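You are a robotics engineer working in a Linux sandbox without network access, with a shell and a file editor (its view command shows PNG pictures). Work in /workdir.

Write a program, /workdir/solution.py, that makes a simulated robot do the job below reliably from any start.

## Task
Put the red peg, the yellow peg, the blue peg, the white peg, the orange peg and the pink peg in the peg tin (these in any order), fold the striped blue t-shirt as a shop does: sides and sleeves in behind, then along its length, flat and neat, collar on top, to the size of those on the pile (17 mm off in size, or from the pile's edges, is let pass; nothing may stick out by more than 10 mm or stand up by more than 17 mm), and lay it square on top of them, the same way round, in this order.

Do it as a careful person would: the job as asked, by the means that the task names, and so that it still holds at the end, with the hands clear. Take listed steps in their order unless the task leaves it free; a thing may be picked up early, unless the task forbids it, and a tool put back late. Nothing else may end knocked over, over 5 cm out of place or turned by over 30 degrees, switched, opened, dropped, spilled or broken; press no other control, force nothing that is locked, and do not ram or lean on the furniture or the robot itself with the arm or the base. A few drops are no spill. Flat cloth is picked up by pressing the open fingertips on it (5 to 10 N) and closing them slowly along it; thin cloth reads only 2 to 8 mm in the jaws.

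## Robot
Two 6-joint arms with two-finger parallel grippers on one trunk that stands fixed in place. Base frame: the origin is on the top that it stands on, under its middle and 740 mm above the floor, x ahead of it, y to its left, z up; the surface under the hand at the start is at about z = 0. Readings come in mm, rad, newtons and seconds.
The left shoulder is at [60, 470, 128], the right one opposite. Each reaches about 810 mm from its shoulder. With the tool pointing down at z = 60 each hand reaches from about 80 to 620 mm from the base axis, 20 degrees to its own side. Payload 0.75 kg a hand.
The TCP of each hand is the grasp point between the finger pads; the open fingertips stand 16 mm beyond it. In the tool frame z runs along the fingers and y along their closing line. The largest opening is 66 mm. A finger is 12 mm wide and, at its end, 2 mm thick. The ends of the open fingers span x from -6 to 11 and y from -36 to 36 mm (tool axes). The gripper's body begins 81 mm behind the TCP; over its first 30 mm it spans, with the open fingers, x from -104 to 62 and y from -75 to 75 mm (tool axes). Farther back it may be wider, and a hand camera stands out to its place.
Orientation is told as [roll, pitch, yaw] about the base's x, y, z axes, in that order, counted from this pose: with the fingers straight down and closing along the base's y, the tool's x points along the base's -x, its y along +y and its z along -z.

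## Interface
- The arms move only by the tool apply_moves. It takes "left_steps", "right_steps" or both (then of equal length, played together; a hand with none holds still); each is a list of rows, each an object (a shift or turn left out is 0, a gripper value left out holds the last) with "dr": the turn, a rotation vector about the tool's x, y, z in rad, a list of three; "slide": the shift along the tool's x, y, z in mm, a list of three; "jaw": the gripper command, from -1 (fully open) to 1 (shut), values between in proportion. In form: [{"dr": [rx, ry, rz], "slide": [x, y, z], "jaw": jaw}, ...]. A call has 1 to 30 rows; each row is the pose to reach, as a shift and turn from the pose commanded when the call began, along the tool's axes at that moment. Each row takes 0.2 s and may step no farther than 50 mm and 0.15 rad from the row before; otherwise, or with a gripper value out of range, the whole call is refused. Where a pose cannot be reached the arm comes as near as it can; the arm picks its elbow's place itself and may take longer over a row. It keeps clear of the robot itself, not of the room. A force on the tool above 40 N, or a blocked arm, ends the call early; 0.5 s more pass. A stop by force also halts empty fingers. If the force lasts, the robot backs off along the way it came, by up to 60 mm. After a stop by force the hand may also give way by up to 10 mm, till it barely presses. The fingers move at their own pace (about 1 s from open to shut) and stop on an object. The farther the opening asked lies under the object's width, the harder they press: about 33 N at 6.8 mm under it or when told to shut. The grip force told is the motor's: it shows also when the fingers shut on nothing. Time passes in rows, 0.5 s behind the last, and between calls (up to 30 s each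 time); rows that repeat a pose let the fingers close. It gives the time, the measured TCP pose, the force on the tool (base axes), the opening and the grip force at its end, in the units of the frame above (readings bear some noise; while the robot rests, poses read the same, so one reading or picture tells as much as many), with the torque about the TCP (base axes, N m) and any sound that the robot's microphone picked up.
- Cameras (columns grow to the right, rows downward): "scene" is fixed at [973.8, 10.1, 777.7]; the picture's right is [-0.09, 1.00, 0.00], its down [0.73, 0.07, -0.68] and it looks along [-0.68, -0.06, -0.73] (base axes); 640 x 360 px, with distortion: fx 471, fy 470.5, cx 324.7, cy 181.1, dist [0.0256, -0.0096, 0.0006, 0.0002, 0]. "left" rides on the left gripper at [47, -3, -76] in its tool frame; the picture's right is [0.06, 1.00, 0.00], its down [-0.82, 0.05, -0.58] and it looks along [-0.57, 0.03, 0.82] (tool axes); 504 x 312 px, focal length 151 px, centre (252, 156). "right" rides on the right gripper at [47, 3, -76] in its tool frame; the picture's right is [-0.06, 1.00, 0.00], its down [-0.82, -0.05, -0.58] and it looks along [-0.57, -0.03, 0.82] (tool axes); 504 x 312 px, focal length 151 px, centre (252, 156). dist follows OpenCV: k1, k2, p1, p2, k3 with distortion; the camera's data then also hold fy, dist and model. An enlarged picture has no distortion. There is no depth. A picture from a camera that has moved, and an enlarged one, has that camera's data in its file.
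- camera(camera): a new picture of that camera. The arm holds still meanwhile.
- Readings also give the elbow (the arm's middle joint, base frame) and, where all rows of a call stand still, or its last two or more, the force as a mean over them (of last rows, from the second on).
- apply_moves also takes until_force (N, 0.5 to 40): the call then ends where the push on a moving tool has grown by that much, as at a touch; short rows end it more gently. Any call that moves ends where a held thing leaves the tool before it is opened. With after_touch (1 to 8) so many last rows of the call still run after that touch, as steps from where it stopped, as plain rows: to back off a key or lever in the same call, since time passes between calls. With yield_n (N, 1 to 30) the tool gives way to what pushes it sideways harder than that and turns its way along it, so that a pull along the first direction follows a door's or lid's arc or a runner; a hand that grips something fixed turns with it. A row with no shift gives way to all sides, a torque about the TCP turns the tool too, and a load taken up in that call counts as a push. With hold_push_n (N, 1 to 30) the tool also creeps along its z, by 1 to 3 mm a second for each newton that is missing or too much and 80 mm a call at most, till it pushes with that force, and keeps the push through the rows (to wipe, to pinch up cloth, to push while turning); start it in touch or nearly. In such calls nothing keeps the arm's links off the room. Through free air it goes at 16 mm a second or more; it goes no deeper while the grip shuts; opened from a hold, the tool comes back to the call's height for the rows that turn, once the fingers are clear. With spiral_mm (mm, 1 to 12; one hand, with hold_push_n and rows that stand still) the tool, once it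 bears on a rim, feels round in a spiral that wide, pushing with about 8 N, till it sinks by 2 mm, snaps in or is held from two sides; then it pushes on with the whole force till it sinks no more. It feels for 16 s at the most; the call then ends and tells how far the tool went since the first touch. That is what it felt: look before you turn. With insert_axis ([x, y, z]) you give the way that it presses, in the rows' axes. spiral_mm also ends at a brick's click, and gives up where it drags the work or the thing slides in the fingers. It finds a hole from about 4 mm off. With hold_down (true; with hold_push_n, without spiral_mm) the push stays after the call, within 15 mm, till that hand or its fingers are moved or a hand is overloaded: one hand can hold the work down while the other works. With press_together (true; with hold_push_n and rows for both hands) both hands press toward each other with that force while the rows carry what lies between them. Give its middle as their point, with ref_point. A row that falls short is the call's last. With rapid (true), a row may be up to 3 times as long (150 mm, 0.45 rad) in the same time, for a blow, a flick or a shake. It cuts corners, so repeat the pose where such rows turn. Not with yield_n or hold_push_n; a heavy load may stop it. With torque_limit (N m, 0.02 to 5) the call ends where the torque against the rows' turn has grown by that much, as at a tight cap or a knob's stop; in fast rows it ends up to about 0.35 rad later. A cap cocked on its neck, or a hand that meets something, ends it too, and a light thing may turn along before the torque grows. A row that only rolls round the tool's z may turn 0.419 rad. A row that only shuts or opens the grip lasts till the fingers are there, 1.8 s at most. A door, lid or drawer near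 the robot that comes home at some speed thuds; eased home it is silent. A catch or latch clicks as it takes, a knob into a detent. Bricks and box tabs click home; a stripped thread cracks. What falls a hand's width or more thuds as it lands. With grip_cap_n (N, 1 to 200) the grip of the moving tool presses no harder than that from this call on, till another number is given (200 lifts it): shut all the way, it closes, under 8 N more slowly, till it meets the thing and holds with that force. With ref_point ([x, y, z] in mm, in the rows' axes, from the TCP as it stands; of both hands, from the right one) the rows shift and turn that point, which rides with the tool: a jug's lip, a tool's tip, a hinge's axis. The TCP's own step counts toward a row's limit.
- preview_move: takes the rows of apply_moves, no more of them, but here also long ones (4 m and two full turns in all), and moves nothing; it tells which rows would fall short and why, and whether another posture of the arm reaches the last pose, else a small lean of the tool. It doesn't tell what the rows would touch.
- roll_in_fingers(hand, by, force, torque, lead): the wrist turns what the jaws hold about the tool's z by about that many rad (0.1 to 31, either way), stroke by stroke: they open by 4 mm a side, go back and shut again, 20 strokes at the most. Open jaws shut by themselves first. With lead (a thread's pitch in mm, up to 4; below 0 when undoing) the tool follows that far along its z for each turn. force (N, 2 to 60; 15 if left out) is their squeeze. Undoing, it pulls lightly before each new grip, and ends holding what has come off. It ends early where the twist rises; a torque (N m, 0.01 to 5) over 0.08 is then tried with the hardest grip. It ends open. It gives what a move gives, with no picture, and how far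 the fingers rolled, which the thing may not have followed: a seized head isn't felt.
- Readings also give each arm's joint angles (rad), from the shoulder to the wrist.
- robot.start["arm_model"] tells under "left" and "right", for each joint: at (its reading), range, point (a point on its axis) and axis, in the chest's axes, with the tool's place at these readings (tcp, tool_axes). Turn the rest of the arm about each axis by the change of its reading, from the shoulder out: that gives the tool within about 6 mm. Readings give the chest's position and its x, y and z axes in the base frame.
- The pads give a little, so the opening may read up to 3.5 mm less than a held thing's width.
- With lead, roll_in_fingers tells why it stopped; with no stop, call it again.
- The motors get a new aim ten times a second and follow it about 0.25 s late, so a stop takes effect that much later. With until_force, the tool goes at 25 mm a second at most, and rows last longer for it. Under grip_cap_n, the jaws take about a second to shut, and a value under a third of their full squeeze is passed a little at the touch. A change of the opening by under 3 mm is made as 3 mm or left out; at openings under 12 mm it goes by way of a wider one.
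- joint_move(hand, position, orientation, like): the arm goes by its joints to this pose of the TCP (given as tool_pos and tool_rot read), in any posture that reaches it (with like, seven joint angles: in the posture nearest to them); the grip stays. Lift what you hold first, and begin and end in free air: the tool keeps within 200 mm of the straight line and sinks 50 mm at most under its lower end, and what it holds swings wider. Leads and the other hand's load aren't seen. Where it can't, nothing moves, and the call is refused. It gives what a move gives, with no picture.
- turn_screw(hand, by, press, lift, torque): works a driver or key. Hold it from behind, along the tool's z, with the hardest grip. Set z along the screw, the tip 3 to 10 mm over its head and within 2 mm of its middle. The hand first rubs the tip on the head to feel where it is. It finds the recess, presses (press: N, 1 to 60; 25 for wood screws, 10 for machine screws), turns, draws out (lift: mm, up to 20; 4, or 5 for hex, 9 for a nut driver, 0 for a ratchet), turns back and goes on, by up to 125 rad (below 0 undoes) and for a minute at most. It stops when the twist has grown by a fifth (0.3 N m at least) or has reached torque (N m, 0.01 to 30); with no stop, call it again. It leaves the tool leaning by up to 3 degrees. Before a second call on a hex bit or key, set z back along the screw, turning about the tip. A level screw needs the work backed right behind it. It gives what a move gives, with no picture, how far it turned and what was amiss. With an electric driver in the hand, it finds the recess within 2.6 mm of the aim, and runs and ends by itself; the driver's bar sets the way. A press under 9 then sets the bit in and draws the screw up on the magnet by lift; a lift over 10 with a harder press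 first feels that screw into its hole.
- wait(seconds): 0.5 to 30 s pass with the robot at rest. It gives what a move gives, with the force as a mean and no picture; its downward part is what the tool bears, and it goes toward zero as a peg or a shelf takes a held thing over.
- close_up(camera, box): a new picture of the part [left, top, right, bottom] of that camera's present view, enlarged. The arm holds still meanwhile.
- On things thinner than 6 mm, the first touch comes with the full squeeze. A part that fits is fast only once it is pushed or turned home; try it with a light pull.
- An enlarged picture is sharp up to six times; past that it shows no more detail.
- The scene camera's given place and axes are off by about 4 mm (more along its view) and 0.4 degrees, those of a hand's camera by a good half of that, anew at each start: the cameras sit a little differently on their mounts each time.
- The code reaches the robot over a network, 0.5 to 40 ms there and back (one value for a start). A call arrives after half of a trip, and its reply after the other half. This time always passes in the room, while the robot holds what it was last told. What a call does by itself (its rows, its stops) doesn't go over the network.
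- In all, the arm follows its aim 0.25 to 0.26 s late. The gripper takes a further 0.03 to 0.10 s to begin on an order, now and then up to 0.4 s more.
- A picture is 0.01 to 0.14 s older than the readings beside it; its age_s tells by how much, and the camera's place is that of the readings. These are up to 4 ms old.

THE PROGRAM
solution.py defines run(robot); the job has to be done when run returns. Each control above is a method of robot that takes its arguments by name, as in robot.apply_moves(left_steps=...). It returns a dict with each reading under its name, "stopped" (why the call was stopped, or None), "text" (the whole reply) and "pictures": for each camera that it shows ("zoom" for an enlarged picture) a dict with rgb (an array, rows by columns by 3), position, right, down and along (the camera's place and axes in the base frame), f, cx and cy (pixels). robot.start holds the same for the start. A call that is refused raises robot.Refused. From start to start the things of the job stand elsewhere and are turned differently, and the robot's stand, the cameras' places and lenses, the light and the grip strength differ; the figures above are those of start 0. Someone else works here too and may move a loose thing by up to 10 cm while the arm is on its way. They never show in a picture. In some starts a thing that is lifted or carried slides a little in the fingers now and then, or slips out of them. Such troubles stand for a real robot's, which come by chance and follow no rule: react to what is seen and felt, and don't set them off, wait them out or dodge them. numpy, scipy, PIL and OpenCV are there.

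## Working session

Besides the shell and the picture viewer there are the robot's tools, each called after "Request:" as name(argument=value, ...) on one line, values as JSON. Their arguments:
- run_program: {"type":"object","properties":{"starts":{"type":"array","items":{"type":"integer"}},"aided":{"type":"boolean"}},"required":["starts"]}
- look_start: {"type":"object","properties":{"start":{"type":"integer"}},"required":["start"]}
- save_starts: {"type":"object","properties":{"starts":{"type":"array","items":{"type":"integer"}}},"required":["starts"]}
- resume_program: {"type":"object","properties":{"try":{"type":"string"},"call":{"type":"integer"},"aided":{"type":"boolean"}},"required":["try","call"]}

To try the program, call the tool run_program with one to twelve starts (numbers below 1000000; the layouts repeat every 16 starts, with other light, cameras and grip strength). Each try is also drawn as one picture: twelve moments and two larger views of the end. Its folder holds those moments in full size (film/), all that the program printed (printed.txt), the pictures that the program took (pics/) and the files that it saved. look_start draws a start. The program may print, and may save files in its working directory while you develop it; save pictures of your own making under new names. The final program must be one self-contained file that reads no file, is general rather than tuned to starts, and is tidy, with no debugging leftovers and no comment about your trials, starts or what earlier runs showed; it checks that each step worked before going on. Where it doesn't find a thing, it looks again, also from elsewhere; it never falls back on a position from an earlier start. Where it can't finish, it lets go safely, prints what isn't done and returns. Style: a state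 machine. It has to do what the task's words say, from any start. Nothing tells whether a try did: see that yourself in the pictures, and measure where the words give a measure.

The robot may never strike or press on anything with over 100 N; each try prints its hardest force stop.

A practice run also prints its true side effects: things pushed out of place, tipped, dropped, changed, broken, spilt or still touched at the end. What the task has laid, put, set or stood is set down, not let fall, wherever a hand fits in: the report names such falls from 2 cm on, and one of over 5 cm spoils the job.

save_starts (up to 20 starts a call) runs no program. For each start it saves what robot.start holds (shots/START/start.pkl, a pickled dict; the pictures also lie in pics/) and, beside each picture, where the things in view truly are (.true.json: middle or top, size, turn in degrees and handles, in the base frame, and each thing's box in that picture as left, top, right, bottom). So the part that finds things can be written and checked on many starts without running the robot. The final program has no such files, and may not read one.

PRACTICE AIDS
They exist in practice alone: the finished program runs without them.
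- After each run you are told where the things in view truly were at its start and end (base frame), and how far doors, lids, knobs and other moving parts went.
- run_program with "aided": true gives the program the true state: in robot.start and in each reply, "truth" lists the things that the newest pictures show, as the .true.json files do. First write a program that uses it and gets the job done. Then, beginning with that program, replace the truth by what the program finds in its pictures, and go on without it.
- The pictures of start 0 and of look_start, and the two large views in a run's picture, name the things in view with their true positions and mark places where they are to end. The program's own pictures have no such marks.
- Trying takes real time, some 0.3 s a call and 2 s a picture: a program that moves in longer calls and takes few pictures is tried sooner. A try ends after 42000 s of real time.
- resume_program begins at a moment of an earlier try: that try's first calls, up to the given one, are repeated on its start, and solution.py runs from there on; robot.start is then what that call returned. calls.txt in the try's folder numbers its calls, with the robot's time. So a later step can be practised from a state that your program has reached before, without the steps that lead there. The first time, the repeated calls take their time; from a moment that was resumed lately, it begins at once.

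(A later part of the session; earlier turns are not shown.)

View /workdir/dev/m.png

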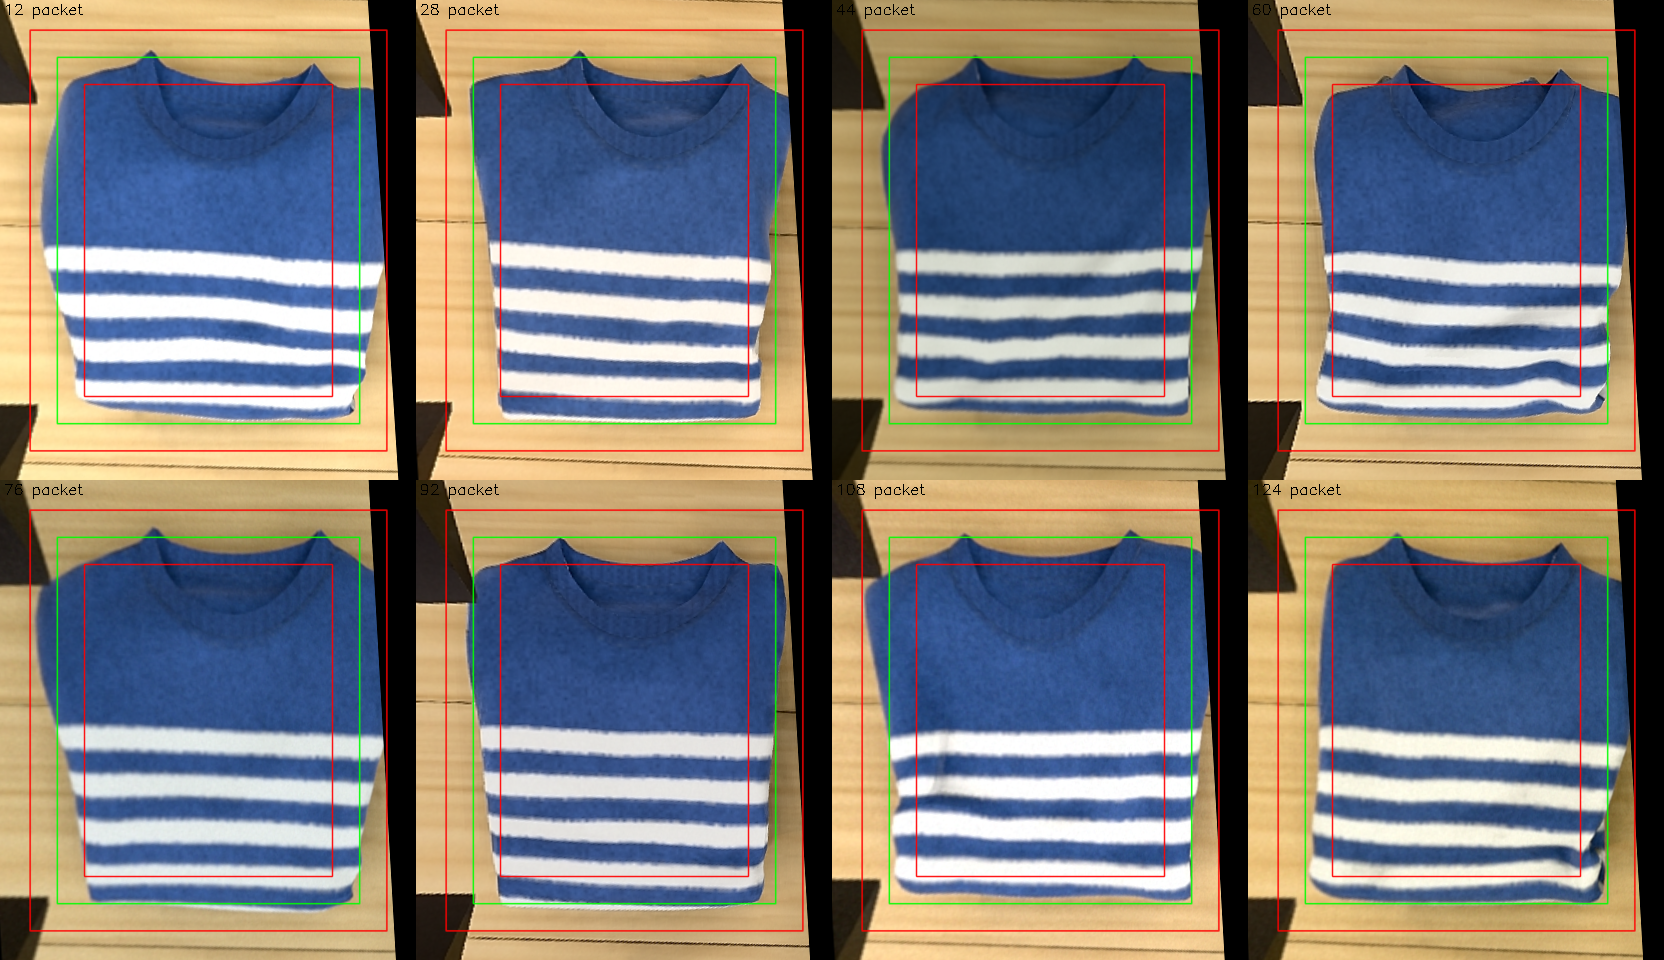

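View /workdir/dev/m1.png

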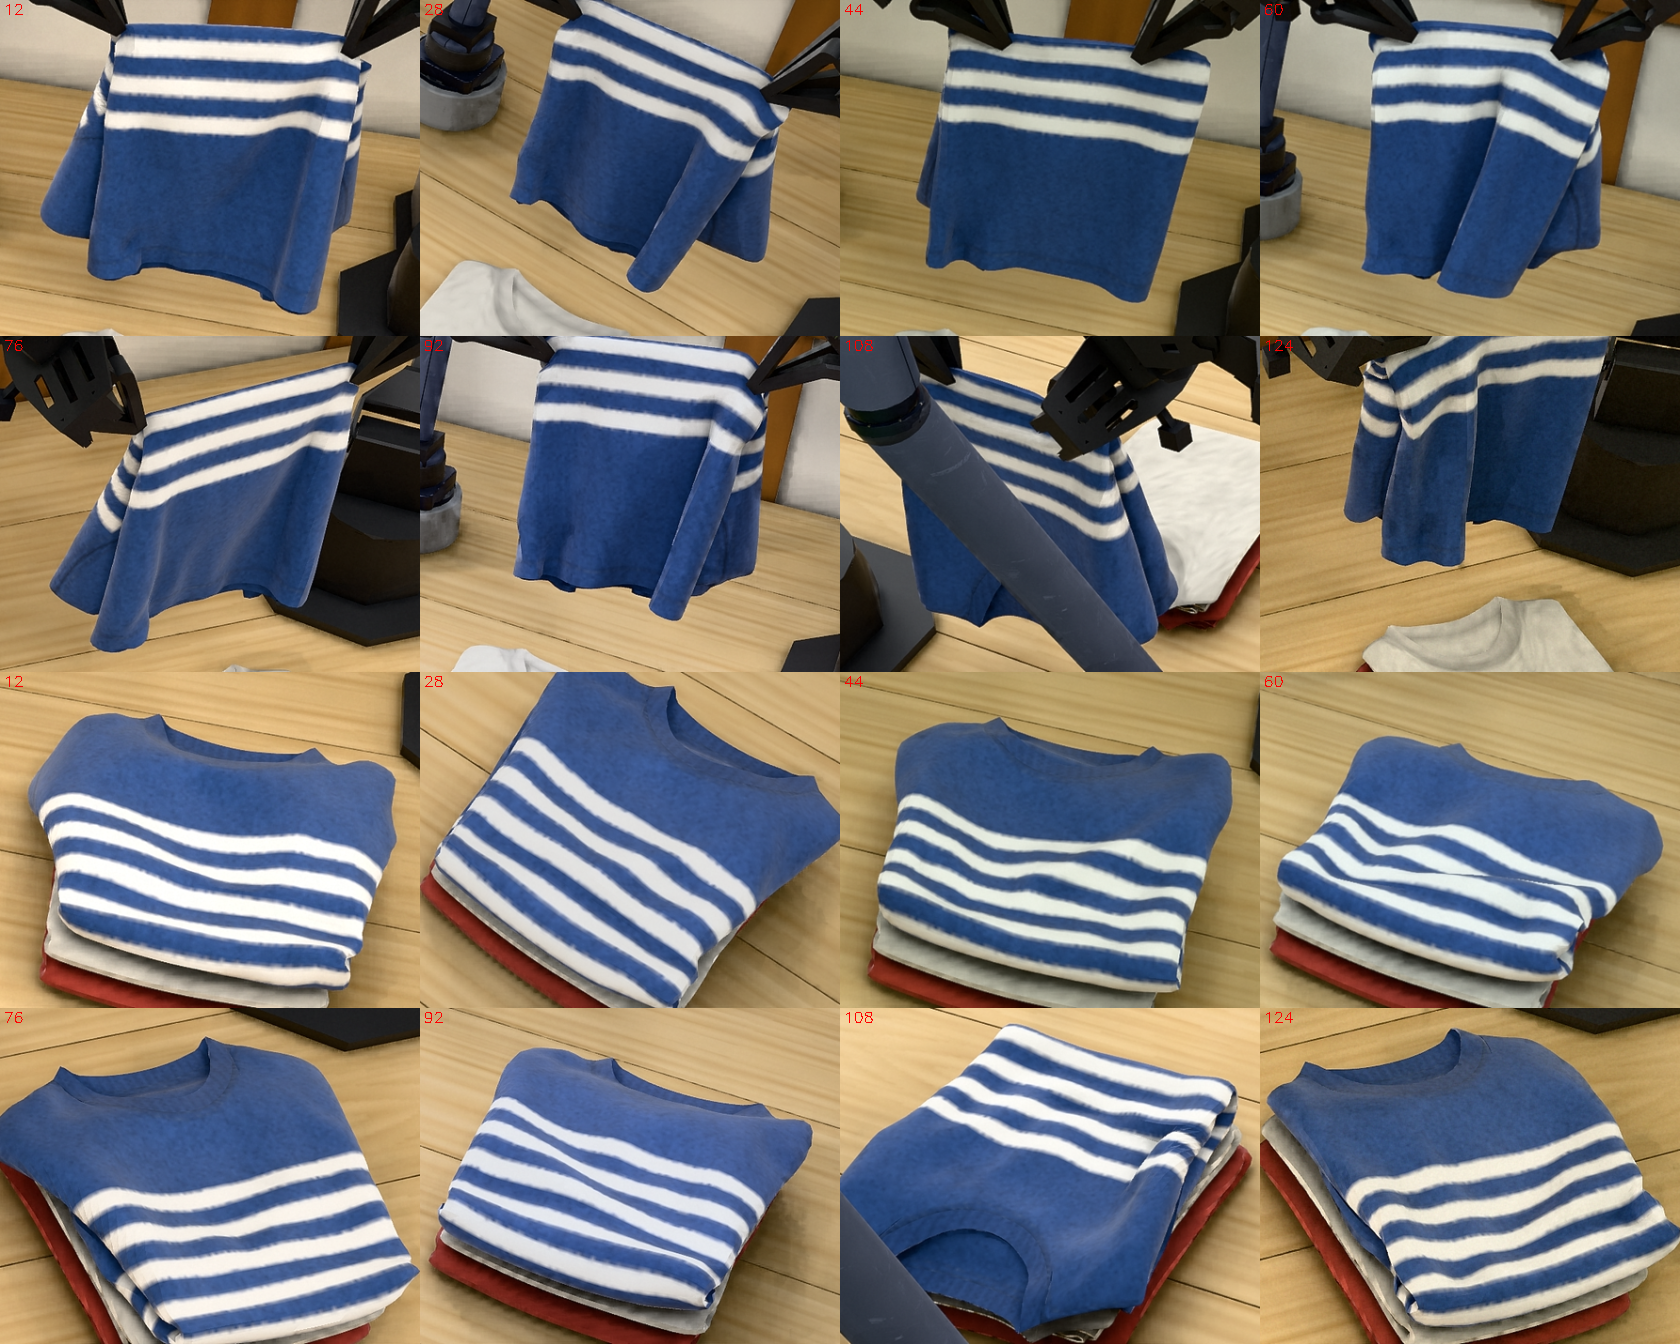

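```bash
cd /workdir/dev; ls; wc -l parts/*; cat parts/10_head.py parts/20_arm.py
```

```text
__pycache__
build.py
cache
cal1.py
cal12.pkl
cal15.pkl
cal2.py
cal28.pkl
cal3.py
cal7.pkl
core.py
data.py
dry.py
hang.py
harness.py
kin.py
lib0.py
m.png
m0.png
m1.png
mont.py
ortho.py
ov.py
parts
reg.py
sag.py
shots.py
t1.py
t2.py
tmpl.py
top.py
tops.py
   79 parts/10_head.py
  222 parts/20_arm.py
  108 parts/30_view.py
   89 parts/40_shirt.py
  119 parts/45_things.py
   42 parts/50_survey.py
   76 parts/55_pile.py
   51 parts/60_strip.py
   72 parts/65_fold.py
  858 total
"""Puts six pegs in their tin, folds a t-shirt and lays it on the pile."""
from collections import namedtuple

import cv2
import numpy as np
from scipy.optimize import least_squares
from scipy.spatial.transform import Rotation

# Lengths are in mm, in the base frame. A hand's pose is that of its fingertips.

UP = np.array([0.0, 0.0, 1.0])
FINGERS_DOWN = np.diag([-1.0, 1.0, -1.0])
SHOULDERS = {"left": np.array([60.0, 470.0, 128.0]), "right": np.array([60.0, -470.0, 128.0])}
UPPER_ARM, FOREARM, HAND, TIP = 305.9, 300.1, 216.0, 16.0
MOST_STRETCH = 584.0
FULL_OPENING = 66.0

Pose = namedtuple("Pose", "p R")
Step = namedtuple("Step", "pose opening press", defaults=(None, 0.0))


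class Trouble(Exception):
    """A step of the job did not work."""


def turn(vector):
    return Rotation.from_rotvec(vector).as_matrix()


def turn_between(a, b):
    return Rotation.from_matrix(b @ a.T).as_rotvec()


def heading(degrees):
    return np.array([np.cos(np.radians(degrees)), np.sin(np.radians(degrees)), 0.0])


def bearing(vector):
    return float(np.degrees(np.arctan2(vector[1], vector[0])))


def wrap(degrees, period=360.0):
    return (degrees + period / 2) % period - period / 2


def at(point, z):
    return np.array([point[0], point[1], z], float)


def attitude(yaw, lean=0.0, toward=None):
    """Fingers down, turned by yaw, then leaning their tips toward a bearing (default: yaw)."""
    axis = np.cross(heading(yaw if toward is None else toward), UP)
    return turn(np.radians(lean) * axis) @ turn(np.radians(yaw) * UP) @ FINGERS_DOWN


def raised(pose, by):
    return Pose(pose.p + by * UP, pose.R)


def blend(a, b, t):
    return Pose(a.p + t * (b.p - a.p), turn(t * turn_between(a.R, b.R)) @ a.R)


class Frame:
    """A place and a bearing on the table."""

    def __init__(self, origin, yaw):
        self.origin, self.yaw = at(origin, 0.0), float(yaw)
        self.u, self.v = heading(yaw), heading(yaw + 90)

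    def point(self, u, v, z=0.0):
        return self.origin + u * self.u + v * self.v + z * UP

    def local(self, points):
        d = np.asarray(points, float)[..., :2] - self.origin[:2]
        return np.stack([d @ self.u[:2], d @ self.v[:2]], -1)

    def moved(self, u=0.0, v=0.0, yaw=0.0):
        return Frame(self.point(u, v), self.yaw + yaw)


# ---------------------------------------------------------------- the arms

class Arm:
    """One arm's model: the errors of its readings, its sag and its friction."""

    COMPLIANCE = np.array([9.2, 6.5, 8.6, 15.0, 18.0, 50.0]) * 1e-6     # rad per N mm
    FRICTION = np.array([4.0, 11.0, 10.0, 3.0, 3.0, 6.0]) * 1e-3        # rad of lag

    def __init__(self, side):
        self.side, self.shoulder = side, SHOULDERS[side]
        self.offsets, self.shift, self.mount = np.zeros(6), np.zeros(3), np.zeros(6)
        self.lag = np.zeros(6)
        self.trim = np.zeros(6)
        self.aim = self.goal = None

    def skeleton(self, pose):
        """The six joint axes and a point on each, elbow up."""
        wrist = pose.p - HAND * pose.R[:, 2]
        span = wrist - self.shoulder
        length = min(np.linalg.norm(span), UPPER_ARM + FOREARM - 1.0)
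        out = heading(bearing(span))
        rise = np.arctan2(span[2], span @ out) + np.arccos(
            (UPPER_ARM ** 2 + length ** 2 - FOREARM ** 2) / (2 * UPPER_ARM * length))
        elbow = self.shoulder + UPPER_ARM * (np.cos(rise) * out + np.sin(rise) * UP)
        across, along = np.cross(UP, out), (wrist - elbow) / np.linalg.norm(wrist - elbow)
        pitch = np.cross(along, pose.R[:, 2])
        pitch /= max(np.linalg.norm(pitch), 1e-6)
        return (np.array([UP, across, across, along, pitch, pose.R[:, 2]]),
                np.array([self.shoulder, self.shoulder, elbow, wrist, wrist, wrist]))

    def jacobian(self, pose, point=None):
        axes, pivots = self.skeleton(pose)
        return np.hstack([np.cross(axes, (pose.p if point is None else point) - pivots), axes]).T

    def bent(self, pose, angles):
        """The pose after each joint has turned by a further small angle."""
        p, R = pose
        for axis, pivot, angle in list(zip(*self.skeleton(pose), angles))[::-1]:
            step = turn(axis * angle)
            p, R = pivot + step @ (p - pivot), step @ R
        return Pose(p, R)

    def stretch(self, pose):
        return np.linalg.norm(pose.p - HAND * pose.R[:, 2] - self.shoulder)

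    def within_reach(self, pose):
        """The pose, with the fingers turned away from the shoulder as far as the reach demands."""
        span = pose.p - self.shoulder
        length = np.linalg.norm(span)
        allowed = np.arccos(np.clip((length ** 2 + HAND ** 2 - MOST_STRETCH ** 2) / (2 * HAND * length), -1, 1))
        excess = np.arccos(np.clip(pose.R[:, 2] @ span / length, -1, 1)) - allowed
        if excess <= 0:
            return pose
        axis = np.cross(pose.R[:, 2], span)
        return Pose(pose.p, turn(excess * axis / np.linalg.norm(axis)) @ pose.R)

    def truly(self, read):
        p, R = self.bent(read, self.offsets)
        return Pose(p + self.shift, R)

    def as_read(self, true):
        read = true
        for _ in range(3):
            p, R = self.truly(read)
            read = Pose(read.p + true.p - p, true.R @ R.T @ read.R)
        return read

    def camera(self, read, view):
        """A view of this hand's camera, put where the camera truly is."""
        true = self.truly(read)
        back = true.R @ read.R.T
        position = true.p + back @ (view.position - read.p) + true.R @ self.mount[:3]
        return view.placed(position, turn(true.R @ self.mount[3:]) @ back @ view.axes)

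    def sag(self, pose):
        axes, pivots = self.skeleton(pose)
        lever = lambda joint, arm: -axes[joint] @ np.cross(arm, UP)
        upper, fore, hand = pivots[2] - pivots[1], pivots[3] - pivots[2], 100 * pose.R[:, 2]
        return 1e-6 * np.array([
            0.0,
            2000 + 42.4 * lever(1, upper) + 23.7 * lever(1, fore) + 45 * lever(1, hand),
            4500 + 7.0 * lever(2, fore) + 62 * lever(2, hand),
            180 * lever(3, hand), 90 * lever(4, hand), 0.0])

    def advance(self, step):
        """The pose to command so that the fingertips come to this step's pose and press."""
        pose = self.within_reach(step.pose)
        read = self.as_read(pose)
        jacobian = self.jacobian(read)
        way = np.r_[pose.p - self.goal.p, turn_between(self.goal.R, pose.R)]
        rates = np.linalg.solve(jacobian.T @ jacobian + 1e-3 * np.eye(6), jacobian.T @ way)
        self.lag = np.clip(self.lag + rates / 0.006, -1.0, 1.0)
        self.goal = pose
        load = self.COMPLIANCE * (jacobian[:3].T @ (-step.press * UP))
        p, R = self.bent(read, self.FRICTION * self.lag - self.sag(read) + load)
        return Pose(p + self.trim[:3], turn(self.trim[3:]) @ R)


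def as_row(origin, pose, opening):
    row = {"slide": (origin.R.T @ (pose.p - origin.p)).tolist(),
           "dr": Rotation.from_matrix(origin.R.T @ pose.R).as_rotvec().tolist()}
    if opening is not None:
        row["jaw"] = float(np.clip(1 - 2 * opening / FULL_OPENING, -1, 1))
    return row


class Rig:
    """Moves the hands through true poses and takes their pictures."""

    def __init__(self, robot):
        self.robot, self.reply = robot, robot.start
        self.arms = {side: Arm(side) for side in SHOULDERS}
        for side in self.arms:
            self.resync(side)

    def read(self, side):
        R = Rotation.from_euler("xyz", self.reply[side + "_tool_rot"]).as_matrix() @ FINGERS_DOWN
        return Pose(np.array(self.reply[side + "_tool_pos"], float) + TIP * R[:, 2], R)

    def pose(self, side):
        return self.arms[side].truly(self.read(side))

    def goal(self, side):
        return self.arms[side].goal

    def width(self, side):
        return float(self.reply[side + "_gripper_width"])

    def resync(self, side):
        """Works the commanded pose out of the readings, where it is not known."""
        arm, read = self.arms[side], self.read(side)
        axes, pivots = arm.skeleton(read)
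        torques = np.cross(axes, pivots[3] - pivots) @ np.array(self.reply[side + "_contact_force"])
        arm.aim = arm.bent(read, -arm.sag(read) - arm.COMPLIANCE * torques)
        arm.goal = arm.truly(read)

    def jump(self, side, pose):
        """Goes by the joints to a pose in free air; the commanded pose is then known exactly."""
        arm = self.arms[side]
        arm.trim[:] = 0.0
        before, aim = arm.goal, arm.advance(Step(pose))
        angles = Rotation.from_matrix(aim.R @ FINGERS_DOWN).as_euler("xyz")
        try:
            self.reply = self.robot.joint_move(
                hand=side, position=(aim.p - TIP * aim.R[:, 2]).tolist(), orientation=angles.tolist(),
                like=[0.0, 0.0, 0.0, 1.5, 0.0, 1.4, 0.0])
        except self.robot.Refused:
            arm.goal = before
            raise
        arm.aim = aim
        if self.reply["stopped"]:
            self.resync(side)
            raise Trouble(f"the {side} arm was stopped: {self.reply['stopped']}")

    def play(self, paths, **options):
        """Plays one list of steps for each hand, all of one length, a step to a row where it fits."""
        tool = lambda aim: Pose(aim.p - TIP * aim.R[:, 2], aim.R)
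        arms = [self.arms[side] for side in paths]
        rows = [[(tool(arm.aim), None) for arm in arms]]
        for steps in zip(*paths.values()):
            before = [pose for pose, _ in rows[-1]]
            for arm, step in zip(arms, steps):
                arm.aim = arm.advance(step)
            count = int(max(max(np.linalg.norm(tool(arm.aim).p - pose.p) / 48,
                                np.linalg.norm(turn_between(pose.R, arm.aim.R)) / 0.14)
                            for arm, pose in zip(arms, before))) + 1
            rows += [[(blend(pose, tool(arm.aim), (i + 1) / count), step.opening)
                      for arm, pose, step in zip(arms, before, steps)] for i in range(count)]
        for first in range(0, len(rows) - 1, 30):
            origins, *batch = rows[first:first + 31]
            steps = {side + "_steps": [as_row(origins[i][0], *row[i]) for row in batch]
                     for i, side in enumerate(paths)}
            self.reply = self.robot.apply_moves(**steps, **options)
            if self.reply["stopped"]:
                for side in paths:
                    self.resync(side)
                raise Trouble(f"a move was stopped: {self.reply['stopped']}")
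        if any(np.linalg.norm(self.pose(side).p - self.goal(side).p) > 35 + 5 * steps[-1].press
               for side, steps in paths.items()):
            for side in paths:
                self.resync(side)
            raise Trouble("a hand fell short of its goal " + str([l for l in self.reply["text"].splitlines() if "row" in l]))

    def line(self, routes, pace=30.0):
        """Steps along straight legs between each hand's waypoints, the hands keeping time."""
        last = {side: self.goal(side) for side in routes}
        paths = {side: [] for side in routes}
        for leg in zip(*routes.values()):
            ends = {side: end if isinstance(end, Step) else Step(end) for side, end in zip(routes, leg)}
            count = max(max(np.linalg.norm(end.pose.p - last[side].p) / pace,
                            np.linalg.norm(turn_between(last[side].R, end.pose.R)) / 0.11)
                        for side, end in ends.items())
            count = max(1, int(np.ceil(count)))
            for side, end in ends.items():
                paths[side] += [end._replace(pose=blend(last[side], end.pose, (i + 1) / count))
                                for i in range(count)]
                last[side] = end.pose
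        return paths

    def go(self, routes, pace=30.0, **options):
        self.play(self.line(routes, pace), **options)

    def travel(self, side, pose):
        """Goes to a pose in free air: by the joints, or else up, across and down."""
        try:
            self.jump(side, pose)
        except self.robot.Refused:
            here = self.goal(side)
            self.go({side: [raised(end, max(0.0, 190.0 - end.p[2])) for end in (here, pose)] + [pose]}, pace=45)

    def picture(self, camera, box=None):
        """A new picture, or an enlarged part of one, with the camera's place as it is told."""
        if box is None:
            return View(self.robot.camera(camera=camera)["pictures"][camera],
                        PAST_FINGERS if camera in self.arms else None)
        return View(self.robot.close_up(camera=camera, box=[int(b) for b in box])["pictures"]["zoom"])

    def look(self, side, box=None):
        """A new picture of a hand's camera, from where that truly is."""
        return self.arms[side].camera(self.read(side), self.picture(side, box))
```

```bash
cd /workdir/dev; cat parts/30_view.py parts/40_shirt.py
```

```text
# ---------------------------------------------------------------- pictures

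class View:
    """A picture, its camera and the part of it that the fingers leave free."""

    free = None

    def __init__(self, picture, free=None):
        self.picture, self.free = picture, free
        self.rgb = np.ascontiguousarray(picture["rgb"])
        self.position = np.array(picture["position"], float)
        self.axes = np.stack([picture["right"], picture["down"], picture["along"]], 1).astype(float)
        self.focal = np.array([picture["f"], picture.get("fy", picture["f"])], float)
        self.centre = np.array([picture["cx"], picture["cy"]], float) - 0.5
        self.dist = picture.get("dist")

    def placed(self, position, axes):
        view = View(self.picture, self.free)
        view.position, view.axes = position, axes
        return view

    def project(self, points):
        local = (np.asarray(points, float) - self.position) @ self.axes
        depth = np.maximum(local[..., 2], 1e-3)
        x, y = np.clip(local[..., 0] / depth, -3, 3), np.clip(local[..., 1] / depth, -3, 3)
        if self.dist is not None:
            k1, k2, p1, p2, k3 = self.dist[:5]
            r2 = np.minimum(x * x + y * y, 2.0)
            gain = 1 + r2 * (k1 + r2 * (k2 + r2 * k3))
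            x, y = (x * gain + 2 * p1 * x * y + p2 * (r2 + 2 * x * x),
                    y * gain + 2 * p2 * x * y + p1 * (r2 + 2 * y * y))
        pixels = np.stack([x, y], -1) * self.focal + self.centre
        return np.where(local[..., 2:] > 5, pixels, -99.0)

    def sample(self, image, points, free=None):
        """An image's values at these points in space, and where they are seen."""
        pixels = self.project(points).astype(np.float32)
        free = np.ones(image.shape[:2], np.float32) if free is None else free
        warp = lambda source: cv2.remap(source, pixels[..., 0], pixels[..., 1], cv2.INTER_LINEAR)
        return warp(image), warp(free) > 0.99


def past_fingers():
    """The part of a hand's picture that the open fingers leave free."""
    free = np.ones((312, 504), np.float32)
    finger = np.array([[206, 116], [207, 145], [160, 312], [0, 312], [0, 147], [70, 140], [130, 139]])
    cv2.fillPoly(free, [finger], 0.0)
    cv2.fillPoly(free, [np.c_[504 - finger[:, 0], finger[:, 1]]], 0.0)
    return cv2.erode(free, np.ones((7, 7), np.uint8))


PAST_FINGERS = past_fingers()


def blue_and_wood(rgb):
    """How far each pixel is blue cloth, and how far wood; white is neither."""
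    rgb = rgb.astype(np.float32)
    chroma = (rgb[..., 2] - rgb[..., 0]) / (rgb.sum(2) + 30)
    return np.dstack([np.clip((chroma - 0.02) / 0.14, 0, 1), np.clip((-chroma - 0.05) / 0.05, 0, 1)])


class Sheet:
    """A grid of points on a level plane: rows go along a frame's u, columns along its v."""

    def __init__(self, frame, u_range, v_range, step, z):
        self.frame, self.step, self.corner = frame, step, np.array([u_range[0], v_range[0]], float)
        self.u, self.v = np.meshgrid(np.arange(*u_range, step), np.arange(*v_range, step), indexing="ij")
        self.points = frame.origin + self.u[..., None] * frame.u + self.v[..., None] * frame.v + z * UP

    def draw(self, outline):
        """The share of each cell that a polygon, given in the frame, covers."""
        fine = np.zeros((4 * self.u.shape[0], 4 * self.u.shape[1]), np.uint8)
        cells = ((np.asarray(outline, float) - self.corner) / self.step * 4 + 1.5)[:, ::-1]
        cv2.fillPoly(fine, [np.round(cells * 16).astype(np.int32)], 255, shift=4)
        return cv2.resize(fine, self.u.shape[::-1], interpolation=cv2.INTER_AREA).astype(np.float32) / 255


def register(view, free, sheet, pattern, usable):
    """The camera pose from which a picture fits a pattern on the table, and how sure that is."""
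    image, start = blue_and_wood(view.rgb), view
    for blur in (24, 24, 18, 18, 12, 12, 12, 6, 6, 6, 3, 3, 3, 2, 2, 2):
        seen, known = view.sample(image, sheet.points, free)
        rays = sheet.points - view.position
        distance = np.linalg.norm(rays, axis=2)
        steepness = -rays[..., 2] / distance
        known = (known & usable & (steepness > 0.3)).astype(np.float32)
        smooth = lambda a: cv2.GaussianBlur(a, (0, 0), blur / sheet.step)
        cover = smooth(known)[..., None] + 1e-6
        a, b = smooth(seen * known[..., None]) / cover, smooth(pattern * known[..., None]) / cover
        du, dv = np.gradient((a + b) / (2 * sheet.step), axis=(0, 1))
        used = (known > 0) & (cover[..., 0] > 0.7) & ((du ** 2 + dv ** 2).sum(2) > 1e-6)
        if used.sum() < 300:
            return None
        ray = rays[used]
        slope = du[used][..., None] * sheet.frame.u + dv[used][..., None] * sheet.frame.v
        slope[..., 2] = -np.einsum("nck,nk->nc", slope, ray) / ray[:, 2:]
        jacobian = np.concatenate([slope, np.cross(ray[:, None], slope)], 2).reshape(-1, 6)
        misfit = (a - b)[used]
        weight = (steepness[used] * 250 / np.maximum(distance[used], 200))[:, None] ** 2
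        weight = (weight / (1 + (misfit / 0.25) ** 2)).ravel()
        information = jacobian.T @ (jacobian * weight[:, None])
        prior = np.diag([15.0 ** -2] * 3 + [0.08 ** -2] * 3) * 0.04 * (blur / sheet.step) ** 2
        moved = np.r_[view.position - start.position, turn_between(start.axes, view.axes)]
        change = np.linalg.solve(information + prior, jacobian.T @ (misfit.ravel() * weight) - prior @ moved)
        view = view.placed(view.position + change[:3], turn(change[3:]) @ view.axes)
    return view, information, float(np.sqrt(np.mean(misfit ** 2)))


# ---------------------------------------------------------------- the open shirt

# The shirt's frame: the origin is in the middle of the hem, u runs from the collar to the hem.
HALF_OUTLINE = np.array([[0, 166.5], [-260, 167.5], [-261.5, 170], [-249, 204], [-337, 259], [-341, 259.5],
                         [-346, 255], [-403, 157], [-436, 71], [-441, 64], [-450, 54.5], [-441, 39],
                         [-436.5, 20], [-435, 0]])
OUTLINE = np.vstack([HALF_OUTLINE, HALF_OUTLINE[-2::-1] * [1, -1]])
STRIPES, STRIPE_WIDTH, STRIPE_REACH = -141.5 - 28.1 * np.arange(7), 14.7, 131.5
CLOTH_TOP = 2.5


def shirt_pattern(frame, step=2.0):
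    """A sheet round the open shirt, what blue_and_wood gives on it, and the part worth comparing."""
    sheet = Sheet(frame, (-490, 40), (-300, 300), step, CLOTH_TOP)
    cloth = sheet.draw(OUTLINE)
    half = np.array([[-1, -1], [-1, 1], [1, 1], [1, -1]]) * [STRIPE_WIDTH / 2, STRIPE_REACH]
    white = sum(sheet.draw(half + [u, 0]) for u in STRIPES)
    near = cv2.dilate(cloth, np.ones((int(50 / step),) * 2, np.uint8)) > 0.5
    return sheet, np.dstack([cloth - white, 1 - cloth]), near


def find_open_shirt(view, free=None):
    """The frame of the open shirt in a picture and how well it fits (0 to 1), by trying all turns."""
    table = Sheet(Frame((0, 0), 0), (-200, 1000), (-700, 1000), 5.0, CLOTH_TOP)
    image, known = view.sample(blue_and_wood(view.rgb), table.points, free)
    image = (image[..., 0] - image[..., 1]) * known

    def match(yaw):
        sheet = Sheet(Frame((0, 0), 0), (-360, 360), (-360, 360), table.step, 0)
        spin = turn(np.radians(yaw) * UP)[:2, :2].T
        cloth = sheet.draw((OUTLINE + [225, 0]) @ spin)
        half = np.array([[-1, -1], [-1, 1], [1, 1], [1, -1]]) * [STRIPE_WIDTH / 2, STRIPE_REACH]
        white = sum(sheet.draw((half + [u + 225, 0]) @ spin) for u in STRIPES)
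        rim = cv2.dilate(cloth, np.ones((13, 13), np.uint8)) - cloth
        mask = cloth - 1.5 * white - rim
        _, score, _, (column, row) = cv2.minMaxLoc(cv2.matchTemplate(image, mask, cv2.TM_CCORR))
        middle = table.corner - sheet.corner + table.step * np.array([row, column])
        return score / (cloth - white + rim).sum(), yaw, tuple(middle)

    yaw = max(match(yaw) for yaw in np.arange(-180.0, 180.0, 6.0))[1]
    score, yaw, middle = max(match(yaw + d) for d in np.arange(-4.0, 4.1, 1.0))
    return Frame(middle, yaw).moved(225), score


def frame_seen_from(frame, view, fitted):
    """Where a frame lies if a camera stands as in view, given that it fits the frame from fitted."""
    points = []
    for point in (frame.point(-225 + u, v, CLOTH_TOP) for u in (-150, 150) for v in (-120, 120)):
        ray = view.axes @ fitted.axes.T @ (point - fitted.position)
        points.append(view.position + ray * (CLOTH_TOP - view.position[2]) / ray[2])
    along = points[2] + points[3] - points[0] - points[1]
    across = points[1] + points[3] - points[0] - points[2]
    return Frame(np.mean(points, 0), bearing(along + np.cross(across, UP))).moved(225)


Sighting = namedtuple("Sighting", "side read told fitted information")


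def calibrate(rig, sightings, shirt):
    """Fits both arms' errors and the shirt's place to the sightings; gives the shirt and the misfits."""
    spread = np.r_[np.tile(np.r_[np.radians([1.2, 0.6, 0.9, 3.0, 1.6, 1.6]), [2.5] * 3,
                                 [2.0] * 3, np.radians([0.3] * 3)], 2), 7.0, 7.0, np.radians(0.6)]
    floor = np.diag([0.7 ** 2] * 3 + [np.radians(0.12) ** 2] * 3)
    middle, x = shirt.point(-225, 0), np.zeros(len(spread))
    for _ in range(5):
        normal, gradient, misfits = np.diag(spread ** -2), -x / spread ** 2, []
        spin = turn(x[32] * UP)
        for s in sightings:
            arm, block = rig.arms[s.side], 15 * list(rig.arms).index(s.side)
            position = middle + spin @ (s.fitted.position - middle) + at(x[30:], 0)
            expected = arm.camera(s.read, s.told)
            error = np.r_[position - expected.position, turn_between(expected.axes, spin @ s.fitted.axes)]
            jacobian = np.zeros((6, len(x)))
            jacobian[:, block:block + 6] = arm.jacobian(s.read, s.told.position)
            jacobian[:3, block + 6:block + 9] = np.eye(3)
            jacobian[:3, block + 9:block + 12] = jacobian[3:, block + 12:block + 15] = s.read.R
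            jacobian[:2, 30:32] = -np.eye(2)
            jacobian[:, 32] = -np.r_[np.cross(UP, position - middle), UP]
            weight = np.linalg.inv(floor + 4.0 * np.linalg.inv(s.information))
            misfits.append(float(error @ weight @ error))
            weight /= 1 + misfits[-1] / 60
            normal += jacobian.T @ weight @ jacobian
            gradient += jacobian.T @ weight @ error
        x += np.linalg.solve(normal, gradient)
        for arm, values in zip(rig.arms.values(), (x[:15].copy(), x[15:30].copy())):
            arm.offsets, arm.shift, arm.mount = values[:6], values[6:9], values[9:]
    return Frame(middle[:2] + x[30:32], shirt.yaw + np.degrees(x[32])).moved(225), misfits
```

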